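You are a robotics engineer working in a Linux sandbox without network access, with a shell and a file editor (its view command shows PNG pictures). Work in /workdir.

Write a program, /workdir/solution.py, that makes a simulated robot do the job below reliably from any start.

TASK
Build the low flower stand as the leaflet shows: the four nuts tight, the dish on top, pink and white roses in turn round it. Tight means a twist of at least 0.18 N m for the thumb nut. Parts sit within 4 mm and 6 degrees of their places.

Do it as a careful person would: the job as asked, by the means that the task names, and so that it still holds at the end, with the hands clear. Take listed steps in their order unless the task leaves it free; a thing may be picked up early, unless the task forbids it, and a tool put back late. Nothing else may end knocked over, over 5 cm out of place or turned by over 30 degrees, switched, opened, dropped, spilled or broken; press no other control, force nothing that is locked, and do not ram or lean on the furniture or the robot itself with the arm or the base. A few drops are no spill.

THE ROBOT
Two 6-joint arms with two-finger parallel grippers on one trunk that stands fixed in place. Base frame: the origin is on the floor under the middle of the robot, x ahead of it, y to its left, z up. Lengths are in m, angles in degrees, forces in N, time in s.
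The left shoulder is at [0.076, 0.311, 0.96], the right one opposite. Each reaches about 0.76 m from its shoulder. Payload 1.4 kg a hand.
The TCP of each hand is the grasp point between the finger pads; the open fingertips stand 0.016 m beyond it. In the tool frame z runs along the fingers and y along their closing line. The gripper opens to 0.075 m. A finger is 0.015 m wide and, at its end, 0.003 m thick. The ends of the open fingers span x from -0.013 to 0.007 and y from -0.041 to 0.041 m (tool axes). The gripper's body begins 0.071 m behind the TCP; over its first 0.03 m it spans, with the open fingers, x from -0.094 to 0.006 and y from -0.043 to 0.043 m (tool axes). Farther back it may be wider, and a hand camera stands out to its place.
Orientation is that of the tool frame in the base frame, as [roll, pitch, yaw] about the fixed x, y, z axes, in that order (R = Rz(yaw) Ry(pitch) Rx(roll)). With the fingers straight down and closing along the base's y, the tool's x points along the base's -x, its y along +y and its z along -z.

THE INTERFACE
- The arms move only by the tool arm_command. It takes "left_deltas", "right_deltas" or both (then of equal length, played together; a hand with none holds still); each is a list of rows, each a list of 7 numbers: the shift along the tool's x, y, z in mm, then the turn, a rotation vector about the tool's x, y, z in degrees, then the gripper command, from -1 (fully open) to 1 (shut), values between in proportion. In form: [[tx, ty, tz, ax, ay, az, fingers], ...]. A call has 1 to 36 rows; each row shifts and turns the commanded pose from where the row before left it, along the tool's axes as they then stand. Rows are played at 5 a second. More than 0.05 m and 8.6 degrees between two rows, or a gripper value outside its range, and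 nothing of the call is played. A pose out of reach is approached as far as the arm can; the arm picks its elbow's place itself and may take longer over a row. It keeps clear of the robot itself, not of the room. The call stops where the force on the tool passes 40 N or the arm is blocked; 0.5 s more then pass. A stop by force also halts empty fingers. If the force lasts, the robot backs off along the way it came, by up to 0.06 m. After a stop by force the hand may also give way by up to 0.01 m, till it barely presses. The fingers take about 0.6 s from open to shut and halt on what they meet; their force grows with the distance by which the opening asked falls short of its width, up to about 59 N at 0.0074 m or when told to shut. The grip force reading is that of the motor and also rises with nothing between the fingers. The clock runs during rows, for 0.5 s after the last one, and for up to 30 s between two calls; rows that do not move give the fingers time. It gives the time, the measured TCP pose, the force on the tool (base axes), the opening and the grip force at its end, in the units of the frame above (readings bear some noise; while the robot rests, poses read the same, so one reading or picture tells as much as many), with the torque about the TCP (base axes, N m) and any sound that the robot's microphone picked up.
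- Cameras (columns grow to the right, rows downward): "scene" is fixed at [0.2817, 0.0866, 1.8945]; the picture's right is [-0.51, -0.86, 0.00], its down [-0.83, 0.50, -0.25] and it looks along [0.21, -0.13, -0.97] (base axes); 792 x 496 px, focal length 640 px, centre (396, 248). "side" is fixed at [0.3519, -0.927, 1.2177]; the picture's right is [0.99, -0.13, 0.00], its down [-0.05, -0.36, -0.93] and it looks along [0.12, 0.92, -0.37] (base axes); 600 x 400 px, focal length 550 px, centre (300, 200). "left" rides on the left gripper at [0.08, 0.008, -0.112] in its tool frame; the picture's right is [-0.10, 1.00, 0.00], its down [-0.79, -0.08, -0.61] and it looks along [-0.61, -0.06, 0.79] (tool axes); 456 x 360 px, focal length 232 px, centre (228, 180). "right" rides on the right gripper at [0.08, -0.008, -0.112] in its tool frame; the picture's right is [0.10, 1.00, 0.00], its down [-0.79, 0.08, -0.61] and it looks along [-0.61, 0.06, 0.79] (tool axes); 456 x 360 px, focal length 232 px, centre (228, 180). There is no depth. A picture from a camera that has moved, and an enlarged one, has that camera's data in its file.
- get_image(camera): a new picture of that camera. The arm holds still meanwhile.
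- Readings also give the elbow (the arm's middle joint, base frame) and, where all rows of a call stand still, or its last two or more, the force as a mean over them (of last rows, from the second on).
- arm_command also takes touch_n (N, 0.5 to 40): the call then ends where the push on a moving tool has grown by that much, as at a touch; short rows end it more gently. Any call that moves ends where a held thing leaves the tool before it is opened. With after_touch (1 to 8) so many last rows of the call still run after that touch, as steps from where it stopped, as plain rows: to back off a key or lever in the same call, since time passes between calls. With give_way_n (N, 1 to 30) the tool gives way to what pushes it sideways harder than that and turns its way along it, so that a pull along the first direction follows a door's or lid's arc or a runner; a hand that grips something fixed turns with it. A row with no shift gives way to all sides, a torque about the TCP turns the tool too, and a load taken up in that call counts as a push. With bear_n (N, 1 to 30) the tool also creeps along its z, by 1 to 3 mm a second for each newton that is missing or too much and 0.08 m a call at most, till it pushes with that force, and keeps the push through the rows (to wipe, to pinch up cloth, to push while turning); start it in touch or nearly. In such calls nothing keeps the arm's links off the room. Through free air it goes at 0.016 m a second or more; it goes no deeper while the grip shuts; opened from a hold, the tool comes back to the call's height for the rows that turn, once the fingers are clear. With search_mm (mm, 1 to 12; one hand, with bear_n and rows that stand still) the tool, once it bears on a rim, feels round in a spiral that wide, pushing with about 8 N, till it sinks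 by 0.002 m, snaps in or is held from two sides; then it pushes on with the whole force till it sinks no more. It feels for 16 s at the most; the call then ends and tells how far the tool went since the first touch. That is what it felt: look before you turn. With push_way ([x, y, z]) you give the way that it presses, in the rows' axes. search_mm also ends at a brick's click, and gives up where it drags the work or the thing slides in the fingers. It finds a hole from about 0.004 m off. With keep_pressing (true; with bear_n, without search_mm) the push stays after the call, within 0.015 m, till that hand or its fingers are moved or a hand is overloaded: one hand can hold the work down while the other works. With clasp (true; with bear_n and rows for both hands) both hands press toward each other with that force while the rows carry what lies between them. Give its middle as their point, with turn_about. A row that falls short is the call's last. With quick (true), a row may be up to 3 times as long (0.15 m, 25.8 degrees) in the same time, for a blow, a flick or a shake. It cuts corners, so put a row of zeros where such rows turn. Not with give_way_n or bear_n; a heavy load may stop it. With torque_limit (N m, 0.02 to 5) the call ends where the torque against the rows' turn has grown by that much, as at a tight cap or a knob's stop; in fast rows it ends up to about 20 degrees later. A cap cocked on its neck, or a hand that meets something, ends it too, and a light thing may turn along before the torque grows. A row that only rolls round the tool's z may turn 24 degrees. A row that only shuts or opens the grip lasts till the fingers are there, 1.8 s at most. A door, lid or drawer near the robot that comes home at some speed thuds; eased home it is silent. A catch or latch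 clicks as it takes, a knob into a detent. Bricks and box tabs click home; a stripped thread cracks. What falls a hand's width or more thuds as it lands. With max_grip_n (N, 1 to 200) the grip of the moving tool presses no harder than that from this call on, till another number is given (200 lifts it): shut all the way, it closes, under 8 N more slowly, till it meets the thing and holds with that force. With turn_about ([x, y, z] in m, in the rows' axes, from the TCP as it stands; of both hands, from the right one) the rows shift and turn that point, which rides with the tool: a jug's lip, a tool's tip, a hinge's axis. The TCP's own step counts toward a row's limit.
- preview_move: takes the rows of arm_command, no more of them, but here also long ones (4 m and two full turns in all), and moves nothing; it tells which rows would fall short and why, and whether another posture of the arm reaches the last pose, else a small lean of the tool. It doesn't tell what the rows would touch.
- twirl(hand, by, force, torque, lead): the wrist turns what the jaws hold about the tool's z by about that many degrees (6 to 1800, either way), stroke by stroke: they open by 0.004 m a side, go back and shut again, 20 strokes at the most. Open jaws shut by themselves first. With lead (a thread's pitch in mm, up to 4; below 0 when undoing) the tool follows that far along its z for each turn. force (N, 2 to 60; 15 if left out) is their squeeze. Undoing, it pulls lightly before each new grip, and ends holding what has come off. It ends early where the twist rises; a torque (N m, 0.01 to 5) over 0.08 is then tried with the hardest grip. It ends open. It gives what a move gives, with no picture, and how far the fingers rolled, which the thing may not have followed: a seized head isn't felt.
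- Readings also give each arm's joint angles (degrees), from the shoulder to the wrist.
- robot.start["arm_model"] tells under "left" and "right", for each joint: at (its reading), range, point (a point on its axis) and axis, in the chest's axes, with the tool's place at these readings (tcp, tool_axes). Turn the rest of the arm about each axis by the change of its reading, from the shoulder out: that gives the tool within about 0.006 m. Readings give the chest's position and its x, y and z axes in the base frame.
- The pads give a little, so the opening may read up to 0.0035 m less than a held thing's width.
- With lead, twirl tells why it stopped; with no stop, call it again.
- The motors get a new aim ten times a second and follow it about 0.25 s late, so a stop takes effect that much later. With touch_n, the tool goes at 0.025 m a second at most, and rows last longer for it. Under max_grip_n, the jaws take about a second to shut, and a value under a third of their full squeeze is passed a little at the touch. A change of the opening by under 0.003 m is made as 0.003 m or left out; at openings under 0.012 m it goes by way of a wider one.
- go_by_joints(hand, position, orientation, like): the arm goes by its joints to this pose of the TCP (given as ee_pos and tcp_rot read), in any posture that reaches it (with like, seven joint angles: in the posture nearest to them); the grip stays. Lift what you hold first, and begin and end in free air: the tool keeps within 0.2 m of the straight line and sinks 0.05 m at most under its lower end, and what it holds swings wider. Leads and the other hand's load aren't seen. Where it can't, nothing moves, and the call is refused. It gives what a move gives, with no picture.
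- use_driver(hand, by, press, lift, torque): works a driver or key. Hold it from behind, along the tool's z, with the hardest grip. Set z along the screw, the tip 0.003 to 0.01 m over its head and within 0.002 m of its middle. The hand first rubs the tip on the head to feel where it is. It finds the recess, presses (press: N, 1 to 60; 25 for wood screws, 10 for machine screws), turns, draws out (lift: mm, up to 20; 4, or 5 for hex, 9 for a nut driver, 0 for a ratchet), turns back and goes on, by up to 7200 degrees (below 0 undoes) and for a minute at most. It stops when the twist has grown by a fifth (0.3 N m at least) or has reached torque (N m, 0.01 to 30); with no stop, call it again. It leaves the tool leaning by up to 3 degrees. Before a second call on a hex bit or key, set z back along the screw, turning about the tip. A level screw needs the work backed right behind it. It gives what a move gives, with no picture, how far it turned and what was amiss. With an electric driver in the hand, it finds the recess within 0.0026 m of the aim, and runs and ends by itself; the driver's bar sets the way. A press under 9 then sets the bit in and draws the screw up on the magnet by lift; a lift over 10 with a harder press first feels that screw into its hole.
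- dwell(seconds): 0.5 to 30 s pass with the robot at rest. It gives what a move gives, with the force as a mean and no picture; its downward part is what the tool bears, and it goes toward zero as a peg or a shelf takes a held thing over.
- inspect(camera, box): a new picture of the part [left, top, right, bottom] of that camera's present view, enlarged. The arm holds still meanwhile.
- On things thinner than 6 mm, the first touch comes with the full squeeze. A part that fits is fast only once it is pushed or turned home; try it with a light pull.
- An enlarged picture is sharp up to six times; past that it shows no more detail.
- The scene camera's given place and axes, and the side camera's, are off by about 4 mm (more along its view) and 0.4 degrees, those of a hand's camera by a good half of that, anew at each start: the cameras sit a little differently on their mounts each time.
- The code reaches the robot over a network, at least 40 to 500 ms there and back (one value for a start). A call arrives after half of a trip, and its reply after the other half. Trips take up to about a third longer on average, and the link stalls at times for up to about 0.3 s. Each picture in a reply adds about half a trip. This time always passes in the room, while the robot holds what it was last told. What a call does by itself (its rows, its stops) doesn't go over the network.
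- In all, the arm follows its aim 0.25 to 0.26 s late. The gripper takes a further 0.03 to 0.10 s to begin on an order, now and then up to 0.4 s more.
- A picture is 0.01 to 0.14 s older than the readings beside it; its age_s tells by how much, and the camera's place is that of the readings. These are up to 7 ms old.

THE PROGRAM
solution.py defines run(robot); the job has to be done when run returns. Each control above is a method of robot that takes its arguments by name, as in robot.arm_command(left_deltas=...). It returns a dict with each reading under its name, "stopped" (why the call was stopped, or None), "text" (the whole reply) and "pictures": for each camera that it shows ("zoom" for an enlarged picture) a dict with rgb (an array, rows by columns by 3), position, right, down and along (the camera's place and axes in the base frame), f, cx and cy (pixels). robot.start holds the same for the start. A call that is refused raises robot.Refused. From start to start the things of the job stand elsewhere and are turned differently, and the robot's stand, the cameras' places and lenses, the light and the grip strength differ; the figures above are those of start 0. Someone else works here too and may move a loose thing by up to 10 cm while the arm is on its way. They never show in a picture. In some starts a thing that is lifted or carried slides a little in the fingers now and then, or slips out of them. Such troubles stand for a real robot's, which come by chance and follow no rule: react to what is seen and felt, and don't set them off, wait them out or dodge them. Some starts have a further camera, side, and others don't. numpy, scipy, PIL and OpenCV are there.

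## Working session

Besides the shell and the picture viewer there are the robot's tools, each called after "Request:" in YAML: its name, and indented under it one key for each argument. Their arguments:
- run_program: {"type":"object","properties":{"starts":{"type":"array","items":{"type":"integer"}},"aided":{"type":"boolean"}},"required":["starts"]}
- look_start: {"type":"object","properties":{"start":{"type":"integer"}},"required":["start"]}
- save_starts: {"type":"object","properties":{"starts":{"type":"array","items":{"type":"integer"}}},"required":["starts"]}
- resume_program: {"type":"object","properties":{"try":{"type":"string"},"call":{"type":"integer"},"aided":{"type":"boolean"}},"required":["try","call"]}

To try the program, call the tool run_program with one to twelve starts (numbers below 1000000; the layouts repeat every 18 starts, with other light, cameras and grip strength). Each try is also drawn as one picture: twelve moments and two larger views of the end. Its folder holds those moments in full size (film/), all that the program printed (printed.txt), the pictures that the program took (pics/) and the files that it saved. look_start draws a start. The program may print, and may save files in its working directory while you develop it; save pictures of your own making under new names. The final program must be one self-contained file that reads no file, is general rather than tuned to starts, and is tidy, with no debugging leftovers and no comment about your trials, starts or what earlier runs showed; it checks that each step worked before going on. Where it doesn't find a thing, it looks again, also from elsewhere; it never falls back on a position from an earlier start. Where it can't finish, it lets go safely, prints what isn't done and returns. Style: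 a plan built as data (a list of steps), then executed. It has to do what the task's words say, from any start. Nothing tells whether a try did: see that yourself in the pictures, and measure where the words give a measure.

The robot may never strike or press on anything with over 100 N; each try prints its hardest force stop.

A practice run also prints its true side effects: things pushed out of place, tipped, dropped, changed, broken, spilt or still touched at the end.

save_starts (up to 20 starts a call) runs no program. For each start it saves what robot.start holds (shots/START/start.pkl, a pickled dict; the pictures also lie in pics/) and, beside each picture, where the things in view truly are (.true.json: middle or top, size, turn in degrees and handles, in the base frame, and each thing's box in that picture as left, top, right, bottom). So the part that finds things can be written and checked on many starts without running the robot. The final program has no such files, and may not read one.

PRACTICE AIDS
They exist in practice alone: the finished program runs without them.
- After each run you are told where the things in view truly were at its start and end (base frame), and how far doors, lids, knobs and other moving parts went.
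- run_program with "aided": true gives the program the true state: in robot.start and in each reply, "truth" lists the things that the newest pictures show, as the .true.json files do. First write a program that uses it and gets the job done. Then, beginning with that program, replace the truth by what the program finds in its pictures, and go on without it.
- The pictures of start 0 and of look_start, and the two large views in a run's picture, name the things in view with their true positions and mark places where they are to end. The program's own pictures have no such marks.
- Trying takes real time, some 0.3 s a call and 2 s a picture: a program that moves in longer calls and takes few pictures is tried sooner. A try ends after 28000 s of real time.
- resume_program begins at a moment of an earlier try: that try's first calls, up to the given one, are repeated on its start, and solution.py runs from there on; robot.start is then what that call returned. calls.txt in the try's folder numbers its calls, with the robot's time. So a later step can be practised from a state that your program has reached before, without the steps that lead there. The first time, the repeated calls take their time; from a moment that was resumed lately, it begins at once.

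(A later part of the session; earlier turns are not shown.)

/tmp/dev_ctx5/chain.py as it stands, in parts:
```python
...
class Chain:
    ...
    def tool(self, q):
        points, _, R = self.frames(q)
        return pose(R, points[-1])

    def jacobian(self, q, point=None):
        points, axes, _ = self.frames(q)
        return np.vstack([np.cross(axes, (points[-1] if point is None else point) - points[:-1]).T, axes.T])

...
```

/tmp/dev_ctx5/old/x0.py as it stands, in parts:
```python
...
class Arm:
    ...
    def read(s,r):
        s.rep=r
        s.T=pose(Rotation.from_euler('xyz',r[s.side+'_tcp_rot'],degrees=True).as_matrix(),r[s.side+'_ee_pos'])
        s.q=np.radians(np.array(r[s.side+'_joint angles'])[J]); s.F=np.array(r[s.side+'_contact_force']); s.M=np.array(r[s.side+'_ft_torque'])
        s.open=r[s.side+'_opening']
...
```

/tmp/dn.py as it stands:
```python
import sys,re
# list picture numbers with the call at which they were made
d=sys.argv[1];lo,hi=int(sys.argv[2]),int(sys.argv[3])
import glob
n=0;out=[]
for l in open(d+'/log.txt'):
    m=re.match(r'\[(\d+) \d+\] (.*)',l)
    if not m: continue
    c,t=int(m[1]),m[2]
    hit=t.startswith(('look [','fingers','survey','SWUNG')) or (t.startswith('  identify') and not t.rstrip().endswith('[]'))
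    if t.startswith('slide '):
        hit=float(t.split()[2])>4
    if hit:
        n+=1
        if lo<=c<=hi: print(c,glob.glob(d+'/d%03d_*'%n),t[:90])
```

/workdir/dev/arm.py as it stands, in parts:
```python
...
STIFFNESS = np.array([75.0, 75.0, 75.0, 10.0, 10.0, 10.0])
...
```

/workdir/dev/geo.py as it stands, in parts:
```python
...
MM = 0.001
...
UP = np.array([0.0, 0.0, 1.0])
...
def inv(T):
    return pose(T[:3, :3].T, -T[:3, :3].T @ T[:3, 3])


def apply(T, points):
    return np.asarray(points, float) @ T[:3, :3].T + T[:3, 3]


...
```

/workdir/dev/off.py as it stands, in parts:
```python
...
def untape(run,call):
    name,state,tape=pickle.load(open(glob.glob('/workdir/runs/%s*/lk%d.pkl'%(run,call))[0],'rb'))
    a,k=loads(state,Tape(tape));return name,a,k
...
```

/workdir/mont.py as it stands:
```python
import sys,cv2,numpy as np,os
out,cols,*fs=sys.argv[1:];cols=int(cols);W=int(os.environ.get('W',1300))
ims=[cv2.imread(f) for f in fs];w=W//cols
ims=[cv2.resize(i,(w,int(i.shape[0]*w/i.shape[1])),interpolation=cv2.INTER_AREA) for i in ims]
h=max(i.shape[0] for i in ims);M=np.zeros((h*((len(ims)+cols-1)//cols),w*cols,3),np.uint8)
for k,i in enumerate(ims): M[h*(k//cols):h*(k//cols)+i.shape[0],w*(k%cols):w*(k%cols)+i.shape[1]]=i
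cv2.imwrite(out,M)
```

```bash
cd /workdir; cat dev/vis.py
```

```text
# ---------------------------------------------------------------- shapes

CORNERS = [(1, 1), (-1, 1), (-1, -1), (1, -1)]
FACETS = unit(np.array([way for way in itertools.product((-1.0, 0.0, 1.0), repeat=3) if any(way)]))


class Shape:
    """Edges that a camera can see, and convex lumps that hide edges and stand in the way."""

    def __init__(self):
        self.lines, self.rings, self.skins, self.lumps, self.hulls = [], [], [], [], []

    def lump(self, corners):
        corners = np.asarray(corners, float)
        planes = np.unique(ConvexHull(corners).equations.round(7), axis=0)
        middle = (corners.min(0) + corners.max(0)) / 2
        self.lumps.append((planes, middle, norm(corners - middle).max()))
        self.hulls.append(corners[ConvexHull(corners).simplices])
        return self

    def ball(self, middle, radius):
        self.lumps.append((np.column_stack([FACETS, -FACETS @ middle - radius]), middle, 1.15 * radius))
        return self

    def square(self, x, y, z, half_x, half_y):
        corners = [np.array([x + a * half_x, y + b * half_y, z]) for a, b in CORNERS]
        self.lines += [(corners[i - 1], corners[i]) for i in range(4)]
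        return corners

    def box(self, x, y, half_x, half_y, low, high):
        below, above = (self.square(x, y, z, half_x, half_y) for z in (low, high))
        self.lines += list(zip(below, above))
        return self.lump(below + above)

    def ring(self, x, y, z, radius):
        self.rings.append((np.array([x, y, z]), radius))
        return self

    def lathe(self, profile, x=0.0, y=0.0, outline=True):
        """A convex solid of revolution; the profile lists (radius, height) from below."""
        if outline:
            self.skins += [(np.array([x, y, 0.0]), a, b) for a, b in zip(profile, profile[1:])]
        angles = np.arange(16) * math.pi / 8
        return self.lump([(x + r * math.cos(a), y + r * math.sin(a), z) for r, z in profile for a in angles])

    def edges(self, eye, step):
        """Points on the edges as seen from eye, about step apart, and their directions."""
        points, ways = [np.zeros((0, 3))], [np.zeros((0, 3))]

        def spread(length, least=2):
            n = int(np.clip(round(length / step), least, 48))
            return (np.arange(n) + 0.5) / n

        for a, b in self.lines:
            s = 0.1 + 0.8 * spread(math.dist(a, b))
            points.append(a + s[:, None] * (b - a))
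            ways.append(np.tile(b - a, (len(s), 1)))
        for middle, radius in self.rings:
            s = 2 * math.pi * spread(2 * math.pi * radius, 10)
            points.append(middle + radius * np.stack([np.cos(s), np.sin(s), 0 * s], 1))
            ways.append(np.stack([-np.sin(s), np.cos(s), 0 * s], 1))
        for middle, (r0, z0), (r1, z1) in self.skins:
            e = eye - middle
            cosine = (r0 + (r1 - r0) * (e[2] - z0) / (z1 - z0)) / max(math.hypot(e[0], e[1]), 1e-6)
            if abs(cosine) < 1:
                s = spread(math.hypot(r1 - r0, z1 - z0), 1)
                for sign in (1, -1):
                    out = heading(math.atan2(e[1], e[0]) + sign * math.acos(cosine))
                    a, b = middle + r0 * out + z0 * UP, middle + r1 * out + z1 * UP
                    points.append(a + s[:, None] * (b - a))
                    ways.append(np.tile(b - a, (len(s), 1)))
        return np.vstack(points), unit(np.vstack(ways))

    def bounds(self):
        """A ball round all the lumps."""
        corners = np.array([middle + sign * radius for _, middle, radius in self.lumps for sign in (1, -1)])
        centre = (corners.min(0) + corners.max(0)) / 2
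        return centre, max(math.dist(middle, centre) + radius for _, middle, radius in self.lumps)

    def surface(self):
        """Points all over the lumps, the closer together the smaller the lump."""
        points = []
        for triangles, (_, _, radius) in zip(self.hulls, self.lumps):
            step = np.clip(radius / 4, 5 * MM, 11 * MM)
            spread = [triangles.reshape(-1, 3)]
            for triangle in triangles:
                n = int(norm(triangle - np.roll(triangle, 1, 0)).max() / step) + 1
                spread.append(np.array([(i, j, n - i - j) for i in range(n + 1) for j in range(n + 1 - i)]) @ triangle / n)
            spread = np.vstack(spread)
            points.append(spread[np.unique(np.round(spread / step), axis=0, return_index=True)[1]])
        return np.vstack(points)

    def size(self):
        """How far the shape reaches from its middle."""
        return norm(self.surface - (self.surface.min(0) + self.surface.max(0)) / 2).max()

    def rested(self, R, p):
        """The pose with these axes in which the shape has its middle over p, and its lowest point level with p."""
        points = self.surface @ R.T
        return pose(R, p - np.append((points.min(0) + points.max(0))[:2] / 2, points[:, 2].min()))

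    def hides(self, points, eye, margin=-0.15 * MM):
        hidden = np.zeros(len(points), bool)
        rays = eye - points
        lengths = (rays * rays).sum(1)
        for planes, middle, radius in self.lumps:
            along = np.clip(((middle - points) * rays).sum(1) / lengths, 0, 1)
            near = np.flatnonzero(~hidden & (norm(points + along[:, None] * rays - middle) < radius + abs(margin)))
            if len(near):
                height = points[near] @ planes[:, :3].T + planes[:, 3] - margin
                rate = rays[near] @ planes[:, :3].T
                t = -height / np.where(np.abs(rate) < 1e-12, 1e-12, rate)
                enter = np.where(rate < 0, t, 0).max(1)
                leave = np.where(rate >= 0, t, 1).min(1)
                hidden[near] = np.maximum(enter, 0) < np.minimum(leave, 1)
        return hidden

    def clearance(self, points, beyond):
        """A lower bound of each point's distance from the lumps; a rough one past beyond."""
        gap = np.full(len(points), 1.0)
        for planes, middle, radius in self.lumps:
            rough = norm(points - middle) - radius
            near = rough < beyond
            if near.any():
                rough[near] = np.maximum(rough[near], (points[near] @ planes[:, :3].T + planes[:, 3]).max(1))
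            gap = np.minimum(gap, rough)
        return gap


class Body:
    """A shape at a pose. With a holder it rides on that body."""

    tint, lost = None, False

    def __init__(self, name, shape, T, holder=None, margin=-0.15 * MM):
        self.name, self.shape, self.holder, self.margin = name, shape, holder, margin
        self.T = T

    @property
    def T(self):
        return self.seat if self.holder is None else self.holder.T @ self.seat

    @T.setter
    def T(self, T):
        self.seat = T if self.holder is None else inv(self.holder.T) @ T

    @property
    def p(self):
        return self.T[:3, 3]

    def ride(self, holder):
        T, self.holder = self.T, holder
        self.T = T

    def lineage(self):
        return [self] + (self.holder.lineage() if self.holder else [])


# ---------------------------------------------------------------- pictures

PAD = 120


def camera_pose(picture):
    u, _, v = np.linalg.svd(np.column_stack([picture["right"], picture["down"], picture["along"]]))
    return pose(u @ v, picture["position"])


class View:
    """One picture. Its camera is a Body, shared by all pictures taken from that very place."""

    def __init__(self, picture, camera, screens=()):
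        self.rgb = np.asarray(picture["rgb"], np.float32)
        self.smooth = cv2.GaussianBlur(self.rgb, (0, 0), 0.7)
        self.f, self.centre = picture["f"], np.array([picture["cx"], picture["cy"]]) - 0.5
        self.size = np.array(self.rgb.shape[1::-1])
        self.camera, self.screens, self.maps = camera, list(screens), None

    def project(self, points):
        c = apply(inv(self.camera.T), points)
        return self.centre + self.f * c[..., :2] / np.maximum(c[..., 2:], 1e-3)

    def pixels(self, length, point):
        """How many pixels a length at that point spans."""
        return length * self.f / norm(point - self.camera.p)

    def ray(self, pixel):
        flat = (np.asarray(pixel, float) - self.centre) / self.f
        return np.concatenate([flat, np.ones_like(flat[..., :1])], -1) @ self.camera.T[:3, :3].T

    def on_level(self, pixel, z):
        ray = self.ray(pixel)
        return self.camera.p + ray * (z - self.camera.p[2]) / ray[..., 2:]

    def colours(self, pixels):
        pixels = np.asarray(pixels, np.float32)
        grid = pixels.reshape(pixels.shape[0], -1, 2)
        found = cv2.remap(self.smooth, grid[..., 0], grid[..., 1], cv2.INTER_CUBIC, borderMode=cv2.BORDER_REPLICATE)
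        return found.reshape(*pixels.shape[:-1], 3)

    def shows(self, points, bodies, border=4):
        pixels = self.project(points)
        seen = np.all((pixels > border) & (pixels < self.size - 1 - border), 1)
        seen &= (points - self.camera.p) @ self.camera.T[:3, 2] > 0.02
        for body in itertools.chain(bodies, self.screens):
            if seen.any():
                back = inv(body.T)
                seen[seen] = ~body.shape.hides(apply(back, points[seen]), apply(back, self.camera.p), body.margin)
        return seen

    def outline(self, body, bodies, spacing=6.0):
        """The visible edge points of a body and their directions, in the body's frame."""
        eye = apply(inv(body.T), self.camera.p)
        points, ways = body.shape.edges(eye, spacing * max(norm(eye), 0.1) / self.f)
        keep = norm(np.cross(ways, unit(points - eye))) > 0.15
        keep[keep] = self.shows(apply(body.T, points[keep]), bodies)
        return points[keep], ways[keep]

    def trace(self, body, points, ways):
        """Pixels and edge normals of such points, and how a shift of each point moves its edge."""
        R = self.camera.T[:3, :3]
        world = apply(body.T, points)
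        c = (world - self.camera.p) @ R
        flat = c[:, :2] / c[:, 2:]
        d = ways @ body.T[:3, :3].T @ R
        along = unit(d[:, :2] - flat * d[:, 2:])
        normals = along[:, ::-1] * [1, -1]
        slope = np.column_stack([normals, -(normals * flat).sum(1)]) * (self.f / c[:, 2:]) @ R.T
        return self.centre + self.f * flat, normals, world, slope

    def find_edges(self, pixels, normals, reach):
        """For each pixel, how far along its normal the likeliest edge lies, and how sure that is."""
        offsets = np.arange(-int(2 * reach) - 3, int(2 * reach) + 4) * 1.0
        sideways = np.array([-1.5, 0, 1.5])[None, None, :, None] * (normals[:, ::-1] * [1, -1])[:, None, None]
        profile = self.colours(pixels[:, None, None] + offsets[None, :, None, None] * normals[:, None, None]
                               + sideways).mean(2)
        steep = norm(profile[:, 2:] - profile[:, :-2]) / 2
        before, here, after = steep[:, :-2], steep[:, 1:-1], steep[:, 2:]
        where = offsets[2:-2] + 0.5 * (before - after) / np.minimum(before - 2 * here + after, -1e-6)
        sure = here ** 2 / (here ** 2 + 6.0 ** 2) * ((here >= before) & (here > after) & (here > 2.5))
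        best = np.argmax(sure * np.exp(-0.5 * (where / reach) ** 2) * (1 + here / 100), 1)
        rows = np.arange(len(pixels))
        return np.where(sure[rows, best] > 0, where[rows, best], 99.0), sure[rows, best]

    def edge_maps(self):
        """For twelve directions, how much each pixel looks like an edge with that normal."""
        if self.maps is None:
            dx, dy = (cv2.Sobel(self.smooth, cv2.CV_32F, *d, scale=1 / 8) for d in ((1, 0), (0, 1)))
            xx, xy, yy = (dx * dx).sum(2), (dx * dy).sum(2), (dy * dy).sum(2)
            self.maps = []
            for k in range(12):
                c, s = math.cos(k * math.pi / 12), math.sin(k * math.pi / 12)
                power = np.maximum(c * c * xx + 2 * c * s * xy + s * s * yy, 0)
                fits = power / (power + 8.0 ** 2) * (power / (xx + yy + 1e-3)) ** 3
                fits = cv2.GaussianBlur(fits, (0, 0), 0.8) - 0.7 * cv2.GaussianBlur(fits, (0, 0), 4.0)
                self.maps.append(np.pad(fits, PAD))
        return self.maps

    def best_shift(self, pixels, normals, reach):
        """The shift of up to reach pixels that lays these edges best on the picture's, and its score."""
        reach = int(min(reach, PAD - 20))
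        maps = self.edge_maps()
        bins = np.round(np.arctan2(normals[:, 1], normals[:, 0]) * 12 / math.pi).astype(int) % 12
        score = np.zeros((2 * reach + 1, 2 * reach + 1), np.float32)
        corners = np.clip(np.round(pixels), -19, self.size + 18).astype(int) + PAD - reach
        for k, (x, y) in zip(bins, corners):
            score += maps[k][y:y + 2 * reach + 1, x:x + 2 * reach + 1]
        y, x = np.mgrid[-reach:reach + 1, -reach:reach + 1]
        score *= 1 - 0.15 * (x ** 2 + y ** 2) / reach ** 2
        best = np.unravel_index(np.argmax(score), score.shape)
        return np.array([x[best], y[best]], float), float(score[best])


def doubt(shift, turn, height=None, lean=None):
    """The covariance of a pose in base axes, from standard deviations in mm and degrees."""
    height, lean = shift if height is None else height, turn if lean is None else lean
    return np.diag([shift * MM, shift * MM, height * MM, lean * DEG, lean * DEG, turn * DEG]) ** 2


def fit(views, targets, bodies, free, reaches=(4, 3, 2, 1.5, 1.2, 1.0), first=None):
    """Move the free bodies till the targets' edges lie on those in the views.

    free maps each to the doubt of its first seat. Returns, for each view and target, how many
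    edge points are in sight and how many of them were found.
    """
    slots = {body: slice(6 * i, 6 * i + 6) for i, body in enumerate(free)}
    first = first or {body: body.seat for body in free}
    trust = block_diag(*[np.linalg.inv(covariance) for covariance in free.values()])
    for turn, reach in enumerate(reaches):
        if turn % 2 == 0:
            outlines = {(v, b): v.outline(b, bodies) for v in views for b in targets}
        matches = []
        for (view, body), (points, ways) in outlines.items():
            if len(points):
                pixels, normals, _, _ = view.trace(body, points, ways)
                offsets, sure = view.find_edges(pixels, normals, reach)
                matches.append((view, body, points, ways, pixels + offsets[:, None] * normals, sure))
        for _ in range(2):
            H = trust.copy()
            g = trust @ np.concatenate([twist_to(body.T, body.T @ inv(body.seat) @ first[body]) for body in free])
            counts = {}
            for view, body, points, ways, found, sure in matches:
                pixels, normals, world, slope = view.trace(body, points, ways)
                error = ((found - pixels) * normals).sum(1)
                weight = sure / (1 + (error / (0.5 * reach)) ** 2) ** 2 / 0.7 ** 2
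                A = np.zeros((len(points), len(trust)))
                for movers, sign in ((body.lineage(), 1), (view.camera.lineage(), -1)):
                    for mover in filter(slots.get, movers):
                        A[:, slots[mover]] += sign * np.hstack([slope, np.cross(world - mover.p, slope)])
                H += A.T @ (A * weight[:, None])
                g += A.T @ (weight * error)
                counts[view, body] = (len(points), int(((np.abs(error) < 1.0) & (sure > 0.2)).sum()))
            step = np.linalg.solve(H, g)
            for body, slot in slots.items():
                body.T = nudged(body.T, step[slot])
    covariance = np.linalg.inv(H)
    for body, slot in slots.items():
        body.doubt = covariance[slot, slot]
    return counts


def seek(view, mover, covariance, targets, bodies, reach, guesses=None, tries=1):
    """Move one body till the targets lie on their edges, which may be up to reach pixels from a guess."""
    first, centre, found = mover.seat, mover.p, []
    outlines = [(b, *view.outline(b, bodies, 5.0)) for b in targets]
    if sum(len(points) for _, points, _ in outlines) < 8:
        return 0, 0
    for mover.T in guesses or [mover.T]:
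        traces = [view.trace(*outline) for outline in outlines]
        pixels, normals, world = (np.vstack([t[i] for t in traces]) for i in range(3))
        shift, score = view.best_shift(pixels, normals, reach)
        point, sign = world.mean(0), -1 if mover in view.camera.lineage() else 1
        slopes = (view.project(point + MM * np.eye(3)) - view.project(point)).T / MM
        A = sign * np.hstack([slopes, np.cross(point - centre, slopes)])
        found.append((score, nudged(mover.T, covariance @ A.T @ np.linalg.solve(A @ covariance @ A.T + np.eye(2), shift))))
    results = []
    for _, mover.T in sorted(found, key=lambda f: -f[0])[:tries]:
        counts = fit([view], targets, bodies, {mover: covariance}, (3, 2.5, 2, 1.5, 1.2, 1), {mover: first})
        results.append((tally(counts), mover.seat, mover.doubt))
    count, mover.seat, mover.doubt = max(results, key=lambda r: r[0][1])
    return count


def tally(counts, view=None, body=None):
    """Edge points in sight and edge points found, of one view or body or of all."""
    rows = [n for (v, b), n in counts.items() if view in (None, v) and body in (None, b)]
    return sum(n[0] for n in rows), sum(n[1] for n in rows)
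```

```bash
cd /workdir; export OMP_NUM_THREADS=1; cat > /tmp/u1.py <<'E'
exec(open('/workdir/dev/off.py').read())
SHOWING[0]=0
for run,c in (('033_start64',699),('033_start58',799),('033_start56',318),('033_start56',567),('033_start55',310)):
    try: _,a,k=untape(run,c)
    except Exception as e: print(run,c,e);continue
    arm=a[1][0];q=arm.q;J=arm.chain.jacobian(q,apply(arm.chain.tool(q),arm.held.seat[:3,3]))
    C=J@np.diag(1.1/STIFFNESS)@J[:3].T
    print(run,arm.held.name,'per N down',C@-UP/U,'stiffness z',np.linalg.inv(C[:3])[:,2]*MM)
E
python /tmp/u1.py; for p in dish plate; do echo $p; for d in runs/033*; do awk "/CHECKPOINT the $p/,/DONE the $p/" $d/log.txt | grep "sunk" | cut -d' ' -f4- | tr '\n' ' '; echo; done; done
```

```text
033_start64 dish per N down [-5.41 -3.62 -9.8  -1.01  1.53 -0.  ] stiffness z [-0.11 -0.08  0.19]
033_start58 dish per N down [-5.48 -3.28 -9.62 -0.94  1.53  0.03] stiffness z [-0.11 -0.06  0.19]
033_start56 nut per N down [-3.51  0.59 -8.46  0.42  1.43 -0.28] stiffness z [-0.12  0.01  0.17]
033_start56 nut per N down [-3.83  0.96 -8.43  0.48  1.44 -0.21] stiffness z [-0.12  0.02  0.18]
033_start55 310 list index out of range
dish
[-0.45 -2.17 -1.6  -0.26  0.35  0.05] 
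[-0.58 -0.18 -1.36 -0.24  0.02 -0.1 ] 
[-1.38  0.06 -1.23  0.14  0.21 -0.18] 
[-0.29  0.39 -1.01 -0.1   0.24 -0.12] 
[-0.33 -0.44 -0.3   0.23 -0.31 -0.07] 
[10.31  7.53 16.97  1.48 -3.03 -0.04] [-0.23  2.56  4.09  0.63 -0.19 -0.06] [-0.81  2.22 -1.15  0.37  0.51 -0.08] 


[-1.29  1.08 -1.88  0.04  0.4  -0.01] 
[-1.25 -0.53 -0.92 -0.19  0.31  0.19] 
[-0.17 -1.04 -1.29 -0.3   0.15 -0.47] 
[10.37  5.8  18.07  1.48 -3.08  0.46] [ 8.84  3.64 14.92  1.17 -2.51 -0.06] [10.88  6.25 17.28  1.59 -2.99  0.13] [-4.37  2.05  0.85  0.22  0.58 -0.31] [-0.89 -2.34 -1.15 -0.37  0.38  0.06] 
plate
[-1.44 -0.94 -1.1   0.06  0.14  0.23] 
[-0.11  1.91 -1.56  0.29  0.44 -0.06] 
[-0.51 -1.56 -1.04 -0.04  0.2   0.1 ] 
[-2.24  0.05 -0.66  0.1   0.47 -0.08] 
[ 0.24  1.   -1.24  0.31  0.38  0.1 ] 
[-0.49  0.24 -1.9   0.06  0.39 -0.23] 

[-0.59  1.11 -1.61  0.18  0.48 -0.14] 
[-2.02  0.01 -0.57  0.2   0.42  0.26] 
[ 0.3   0.83 -1.42  0.12  0.09 -0.15] 
[-0.14  1.09 -1.74  0.21  0.39 -0.06] 
[-2.01  1.05 -0.94  0.24  0.65 -0.17] 
```

```bash
cd /workdir; d=runs/033_start62; awk '/^\[12[0-9] /,/^\[260 /' $d/log.txt | grep -v "   settle\|lock \|  stand" | cut -c1-190 | head -100; python /tmp/dn.py $d 140 240
```

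```text
[122 268] fetch post left 1.14 [0.56 0.15 0.75] 61
[124 274] route left 0 0.04 [30.   24.49]
[126 280] look [('post rack', [(85, 85)], array([-0.91,  0.23, -0.  ,  0.  ,  0.  ,  0.26])), ('post', [(127, 120)], array([ 0.49, -0.  , -0.  ,  0.05,  0.44, -0.29]))]
[128 284] look [('post rack', [(86, 84)], array([ 0.39, -0.33, -0.  ,  0.  ,  0.  ,  0.09])), ('post', [(113, 108)], array([ 0.33,  0.08, -0.  ,  0.14,  0.26,  0.03]))]
[129 286] settle miss [-0.15  0.48 -0.72 -0.12 -0.14  0.01] [-0.04 -0.17 -0.07  0.01  0.06 -0.05]
[130 288] shut 0.0114 54.0 [ 0.04  1.38 -1.22 -0.1  -0.04  0.01]
[131 293] lifted 0.0114 53.9
[132 294] route left 0 0.04 [19.27 15.99]
[133 297] watch -0.35 2.61
[133 297] route right 0 0 [30. 30.]
[134 298] route right 0 0 [30. 30.]
[137 308] slide 2.0 2.0 0.37
[138 311] watch 2.49 2.7
[139 311] slide 2.5 2.5 0.55
[141 311] look [('post', [(70, 35), (63, 38)], array([-10.07,   0.06,   2.09,  -0.37,  -0.24,   0.82]))]
[144 317] look [('post', [(77, 26), (73, 51)], array([-2.03, -0.35,  1.67, -1.1 , -0.52,  1.63]))]
[144 317] hover [ 0.11 -0.53 -1.31  1.13  0.14 -1.34] [-0.04 -0.17 -0.07  0.01  0.06 -0.05]
[147 322] look [('post', [(78, 19), (72, 50)], array([-0.14, -0.  ,  0.7 , -0.45, -0.25,  1.49]))]
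[147 322] hover [ 0.15 -0.05 -1.48  0.42  0.35 -1.54] [-0.   -0.1  -0.06  0.   -0.05 -0.04]
[150 327] look [('post', [(77, 28), (71, 45)], array([-0.35, -0.09,  0.67,  0.55, -0.26,  1.82]))]
[150 327] hover [ 0.84  3.02 -1.53 -0.38  0.34 -1.72] [ 0.04 -0.12  0.07 -0.09 -0.12  0.07]
[154 335] look [('post', [(77, 29), (69, 49)], array([-0.39,  0.66,  1.54,  0.61, -0.16,  1.4 ]))]
[154 335] hover [-0.59 -1.03 -1.66 -0.55  0.37 -1.52] [ 0.06 -0.22  0.07  0.34  0.01 -0.03]
[157 340] look [('post', [(77, 36), (69, 47)], array([-0.29,  1.26,  0.41, -0.08, -0.11,  1.24]))]
[157 340] hover [-0.97 -0.6  -1.54  0.24  0.33 -1.56] [ 0.05 -0.22  0.16  0.33 -0.14  0.1 ]
[158 348] entered [ 3.15 -1.16 -4.4  -0.66 -0.91  0.48]
[160 350] slide -7.5 -7.5 0.74
[162 350] look [('post', [(67, 25), (74, 54)], array([ 0.61, -2.74, -5.11,  0.09, -0.07, -2.04]))]
[164 354] slide -7.5 -7.5 0.8
[166 354] look [('post', [(64, 12), (60, 40)], array([-0.16,  3.05,  8.64, -0.3 , -0.1 ,  0.31]))]
[167 354] SWUNG 35 51 [ 0.08  0.08  0.14  1.52 -0.13 -0.02]
[169 354] look [('post', [(64, 27), (59, 26)], array([ 0.09, -0.91, -0.07, -1.37,  0.21, -2.08]))]
[169 354] TROUBLE the post is not seen in the fingers 
[173 367] route right 0 0 [30. 30.]
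[181 380] route left 0 0 [26.93 15.99]
[182 382] watch -0.3 2.67
[182 382] route right 0 0 [30. 30.]
[183 383] route right 0 0 [30. 30.]
[186 392] slide 23.5 23.5 1.24
[188 395] slide 9.0 9.0 1.42
[188 395] SLID 0.009000000000000001
[189 398] watch 2.54 2.7
[190 398] slide -6.5 -6.5 0.82
[192 398] look [('post', [(64, 34), (50, 22)], array([ 0.32, -1.22,  0.48, -0.02, -0.09, -0.3 ]))]
[197 410] look [('post', [(76, 23), (77, 51)], array([-0.54,  1.45,  1.57, -0.1 ,  0.3 ,  0.85]))]
[197 410] hover [ 0.66 -2.01  0.23 -0.25 -0.46 -0.73] [ 0.01 -0.09 -0.14  0.02  0.04 -0.12]
[200 415] look [('post', [(76, 24), (76, 54)], array([ 0.09,  0.08,  0.11, -0.07,  0.05,  0.7 ]))]
[200 415] hover [-0.34  0.8  -1.18  0.11 -0.06 -0.77] [ 0.03 -0.05 -0.06 -0.1  -0.03 -0.08]
[201 423] entered [ 3.23  3.32 -4.11 -0.61 -0.84  0.92]
[203 425] slide -5.0 -5.0 0.82
[205 425] look [('post', [(64, 14), (61, 40)], array([ 0.09, -0.24,  7.07, -0.08, -0.24, -2.55]))]
[206 425] SWUNG 37 51 [-0.11  0.25  0.09  0.62  0.29 -0.09]
[208 425] look [('post', [(64, 13), (60, 39)], array([ 0.06, -0.26, -0.22, -0.61, -0.29, -0.13]))]
[208 425] TROUBLE the post is not seen in the fingers 
[212 436] route right 0 0 [30. 30.]
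[220 449] route left 0 0 [25.45 15.99]
[221 450] watch -0.32 2.65
[221 450] route right 0 0 [30. 30.]
[222 451] route right 0 0 [30. 30.]
[225 460] slide 24.0 24.0 1.25
[227 464] slide 9.0 9.0 1.46
[227 464] SLID 0.009000000000000001
[228 467] watch 2.52 2.7
[229 467] slide -6.5 -6.5 0.81
[231 467] look [('post', [(62, 13), (58, 38)], array([ 0.35, -0.16,  8.68,  0.  , -0.01, -1.39]))]
[232 467] SWUNG 38 53 [-0.11  0.25  0.31  1.53  0.25 -0.08]
[234 467] look [('post', [(64, 12), (58, 38)], array([ 0.2 , -0.29, -0.01, -1.54, -0.23, -0.07]))]
[234 467] TROUBLE the post is not seen in the fingers 
[238 478] route right 0 0 [30. 30.]
[245 487] TROUBLE no arm can bring a post to its place 
[253 496] route left 0 0 [28.67 15.99]
[254 497] watch -0.34 2.63
[254 497] route right 0 0 [30. 30.]
[255 499] route right 0 0 [30. 30.]
[258 508] slide 24.0 24.0 1.23
141 ['runs/033_start62/d023_look.jpg'] look [('post', [(70, 35), (63, 38)], array([-10.07,   0.06,   2.09,  -0.37,  -0.24,   0.82
144 ['runs/033_start62/d024_look.jpg'] look [('post', [(77, 26), (73, 51)], array([-2.03, -0.35,  1.67, -1.1 , -0.52,  1.63]))]
147 ['runs/033_start62/d025_look.jpg'] look [('post', [(78, 19), (72, 50)], array([-0.14, -0.  ,  0.7 , -0.45, -0.25,  1.49]))]
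150 ['runs/033_start62/d026_look.jpg'] look [('post', [(77, 28), (71, 45)], array([-0.35, -0.09,  0.67,  0.55, -0.26,  1.82]))]
154 ['runs/033_start62/d027_look.jpg'] look [('post', [(77, 29), (69, 49)], array([-0.39,  0.66,  1.54,  0.61, -0.16,  1.4 ]))]
157 ['runs/033_start62/d028_look.jpg'] look [('post', [(77, 36), (69, 47)], array([-0.29,  1.26,  0.41, -0.08, -0.11,  1.24]))]
162 ['runs/033_start62/d029_look.jpg'] look [('post', [(67, 25), (74, 54)], array([ 0.61, -2.74, -5.11,  0.09, -0.07, -2.04]))]
166 ['runs/033_start62/d030_look.jpg'] look [('post', [(64, 12), (60, 40)], array([-0.16,  3.05,  8.64, -0.3 , -0.1 ,  0.31]))]
167 ['runs/033_start62/d031_swung.jpg'] SWUNG 35 51 [ 0.08  0.08  0.14  1.52 -0.13 -0.02]
169 ['runs/033_start62/d032_look.jpg'] look [('post', [(64, 27), (59, 26)], array([ 0.09, -0.91, -0.07, -1.37,  0.21, -2.08]))]
186 ['runs/033_start62/d033_slid.jpg'] slide 23.5 23.5 1.24
188 ['runs/033_start62/d034_slid.jpg'] slide 9.0 9.0 1.42
192 ['runs/033_start62/d035_look.jpg'] look [('post', [(64, 34), (50, 22)], array([ 0.32, -1.22,  0.48, -0.02, -0.09, -0.3 ]))]
197 ['runs/033_start62/d036_look.jpg'] look [('post', [(76, 23), (77, 51)], array([-0.54,  1.45,  1.57, -0.1 ,  0.3 ,  0.85]))]
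200 ['runs/033_start62/d037_look.jpg'] look [('post', [(76, 24), (76, 54)], array([ 0.09,  0.08,  0.11, -0.07,  0.05,  0.7 ]))]
205 ['runs/033_start62/d038_look.jpg'] look [('post', [(64, 14), (61, 40)], array([ 0.09, -0.24,  7.07, -0.08, -0.24, -2.55]))]
206 ['runs/033_start62/d039_swung.jpg'] SWUNG 37 51 [-0.11  0.25  0.09  0.62  0.29 -0.09]
208 ['runs/033_start62/d040_look.jpg'] look [('post', [(64, 13), (60, 39)], array([ 0.06, -0.26, -0.22, -0.61, -0.29, -0.13]))]
225 ['runs/033_start62/d041_slid.jpg'] slide 24.0 24.0 1.25
227 ['runs/033_start62/d042_slid.jpg'] slide 9.0 9.0 1.46
231 ['runs/033_start62/d043_look.jpg'] look [('post', [(62, 13), (58, 38)], array([ 0.35, -0.16,  8.68,  0.  , -0.01, -1.39]))]
232 ['runs/033_start62/d044_swung.jpg'] SWUNG 38 53 [-0.11  0.25  0.31  1.53  0.25 -0.08]
234 ['runs/033_start62/d045_look.jpg'] look [('post', [(64, 12), (58, 38)], array([ 0.2 , -0.29, -0.01, -1.54, -0.23, -0.07]))]
```

```bash
cd /workdir; d=runs/033_start62; W=1700 python mont.py /tmp/m.jpg 2 $d/d023_look.jpg $d/d024_look.jpg $d/d030_look.jpg $d/d035_look.jpg $d/d033_slid.jpg $d/d034_slid.jpg; awk '/^\[137 /,/^\[144 /' $d/log.txt | cut -c1-170; awk '/^\[258 /,/DONE post 2/' $d/log.txt | grep -v "   settle\|lock \|  stand" | cut -c1-170 | head -40
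```

```text
[137 308] lock right 519 354 [ 0.75 -1.36 -0.11 -0.26 -0.05 -0.16]
[137 308]   stand 147 144 [-0.11 -0.25  0.46 -0.07  0.02 -0.07]
[137 308] slide 2.0 2.0 0.37
[138 311] watch 2.49 2.7
[139 311] lock right 492 336 [ 0.94 -1.19  0.02 -0.24 -0.04 -0.12]
[139 311]   stand 152 152 [ 0.15 -0.32  0.48 -0.07  0.03  0.01]
[139 311] slide 2.5 2.5 0.55
[141 311] lock left 295 266 [-4.77 -1.92  2.61 -0.08  0.29  0.12]
[141 311]   stand 160 139 [ 0.43 -0.   -0.39 -0.1  -0.02  0.01]
[141 311] lock right 443 332 [ 0.93 -1.51  0.37 -0.24 -0.03 -0.15]
[141 311]   stand 141 141 [ 0.19  1.03 -0.15 -0.08  0.03  0.05]
[141 311] look [('post', [(70, 35), (63, 38)], array([-10.07,   0.06,   2.09,  -0.37,  -0.24,   0.82]))]
[142 317]    settle [ 0.39 -0.69  0.37 -0.15 -0.33  0.43]
[144 317] lock left 419 324 [0.36 0.57 0.99 0.05 0.09 0.36]
[258 508] slide 24.0 24.0 1.23
[260 510] slide 8.5 8.5 1.44
[260 510] SLID 0.0085
[261 513] watch 2.51 2.7
[262 513] slide -7.5 -7.5 0.78
[264 513] look [('post', [(70, 48), (65, 39)], array([-0.03, -1.33,  3.4 ,  0.01,  0.18, -1.53]))]
[267 520] look [('post', [(76, 50), (75, 50)], array([-0.4 ,  0.11,  0.65,  0.08,  0.12, -0.02]))]
[267 520] hover [-0.75 -0.34 -0.98 -0.18  0.11  0.21] [0. 0. 0. 0. 0. 0.]
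[268 528] entered [ 2.93  4.5  -5.5  -0.34 -0.44  0.95]
[270 530] slide -6.5 -6.5 0.83
[272 530] look [('post', [(71, 49), (69, 17)], array([ 0.07, -0.04, -0.61, -0.04,  0.42, -0.21]))]
[275 536] look [('post', [(77, 49), (69, 45)], array([-0.1 , -0.27,  1.97, -0.08, -0.47,  0.31]))]
[275 536] hover [-1.08 -1.51 -0.96 -0.04  0.36 -0.46] [0. 0. 0. 0. 0. 0.]
[276 544] entered [ 3.74 -4.5  -7.5  -0.94 -0.87  0.02]
[278 546] slide 4.0 4.0 1.74
[280 546] look [('post', [(73, 9), (73, 25)], array([ 1.36, -1.4 , -3.33,  0.67, -0.14,  0.19]))]
[281 546] SWUNG 70 83 [12.32 -0.89 -2.92  1.38 -0.18 -1.21]
[283 546] look [('post', [(76, 69), (74, 63)], array([-0.22,  2.26, -1.26, -2.01,  0.38,  0.65]))]
[285 553] slide 1.5 1.5 0.65
[287 553] look [('post', [(71, 63), (70, 65)], array([-0.39, -0.02,  0.2 , -0.01,  0.26, -0.04]))]
[291 562] look [('post', [(76, 67), (76, 68)], array([-0.11, -0.06, -0.79,  0.07, -0.66, -0.04]))]
[291 562] hover [-1.84  0.09 -0.09 -0.09  0.71 -0.01] [-0.01 -0.01  0.1  -0.02 -0.03 -0.01]
[292 570] entered [-1.28 -0.16 -8.25 -0.58  0.35 -0.  ]
[293 574] sunk [-1.74 -0.33 -0.25 -0.08  0.15 -0.13]
[296 576] look [('post', [(45, 44), (50, 49)], array([ 0.16, -0.04,  0.  ,  0.  , -0.15, -0.52]))]
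[296 576] sits post [ 0.19  0.08 -0.13 -0.02 -0.02 -0.7 ]
[300 581] look [('post', [(75, 73), (88, 86)], array([ 0.11,  0.24,  0.  ,  0.28,  0.02, -1.33]))]
[300 581] left post 159 163
[300 581] sits post [ 0.11  0.24  0.    0.28  0.02 -1.33]
[300 581] DONE post 3 334
[300 581] CHECKPOINT post 4
[301 584] route left 0 0.04 [25.15 30.  ]
[303 592] route right 0 0 [30. 30.]
[310 601] fetch post left 1.12 [0.61 0.14 0.75] 61
[312 606] route left 0 0 [30.   24.49]
[314 613] look [('post rack', [(65, 61)], array([ 0.63,  0.37, -0.  ,  0.  ,  0.  , -0.09])), ('post', [(123, 120)], array([ 0.54, -0.18, -0.  ,  0.11,  0.48, -0.87]))]
[316 616] look [('post rack', [(65, 65)], array([-0.71,  0.13, -0.  ,  0.  ,  0.  ,  0.08])), ('post', [(113, 111)], array([ 0.55,  0.01, -0.  ,  0.13,  0.42,  0.12]))]
[317 619] settle miss [ 0.94 -0.41  2.22  0.04 -0.28  0.14] [-0.01 -0.01  0.1  -0.02 -0.03 -0.01]
[318 620] shut 0.0114 54.1 [ 1.6  -0.18  2.48 -0.02 -0.37  0.05]
[319 626] lifted 0.0114 53.2
```

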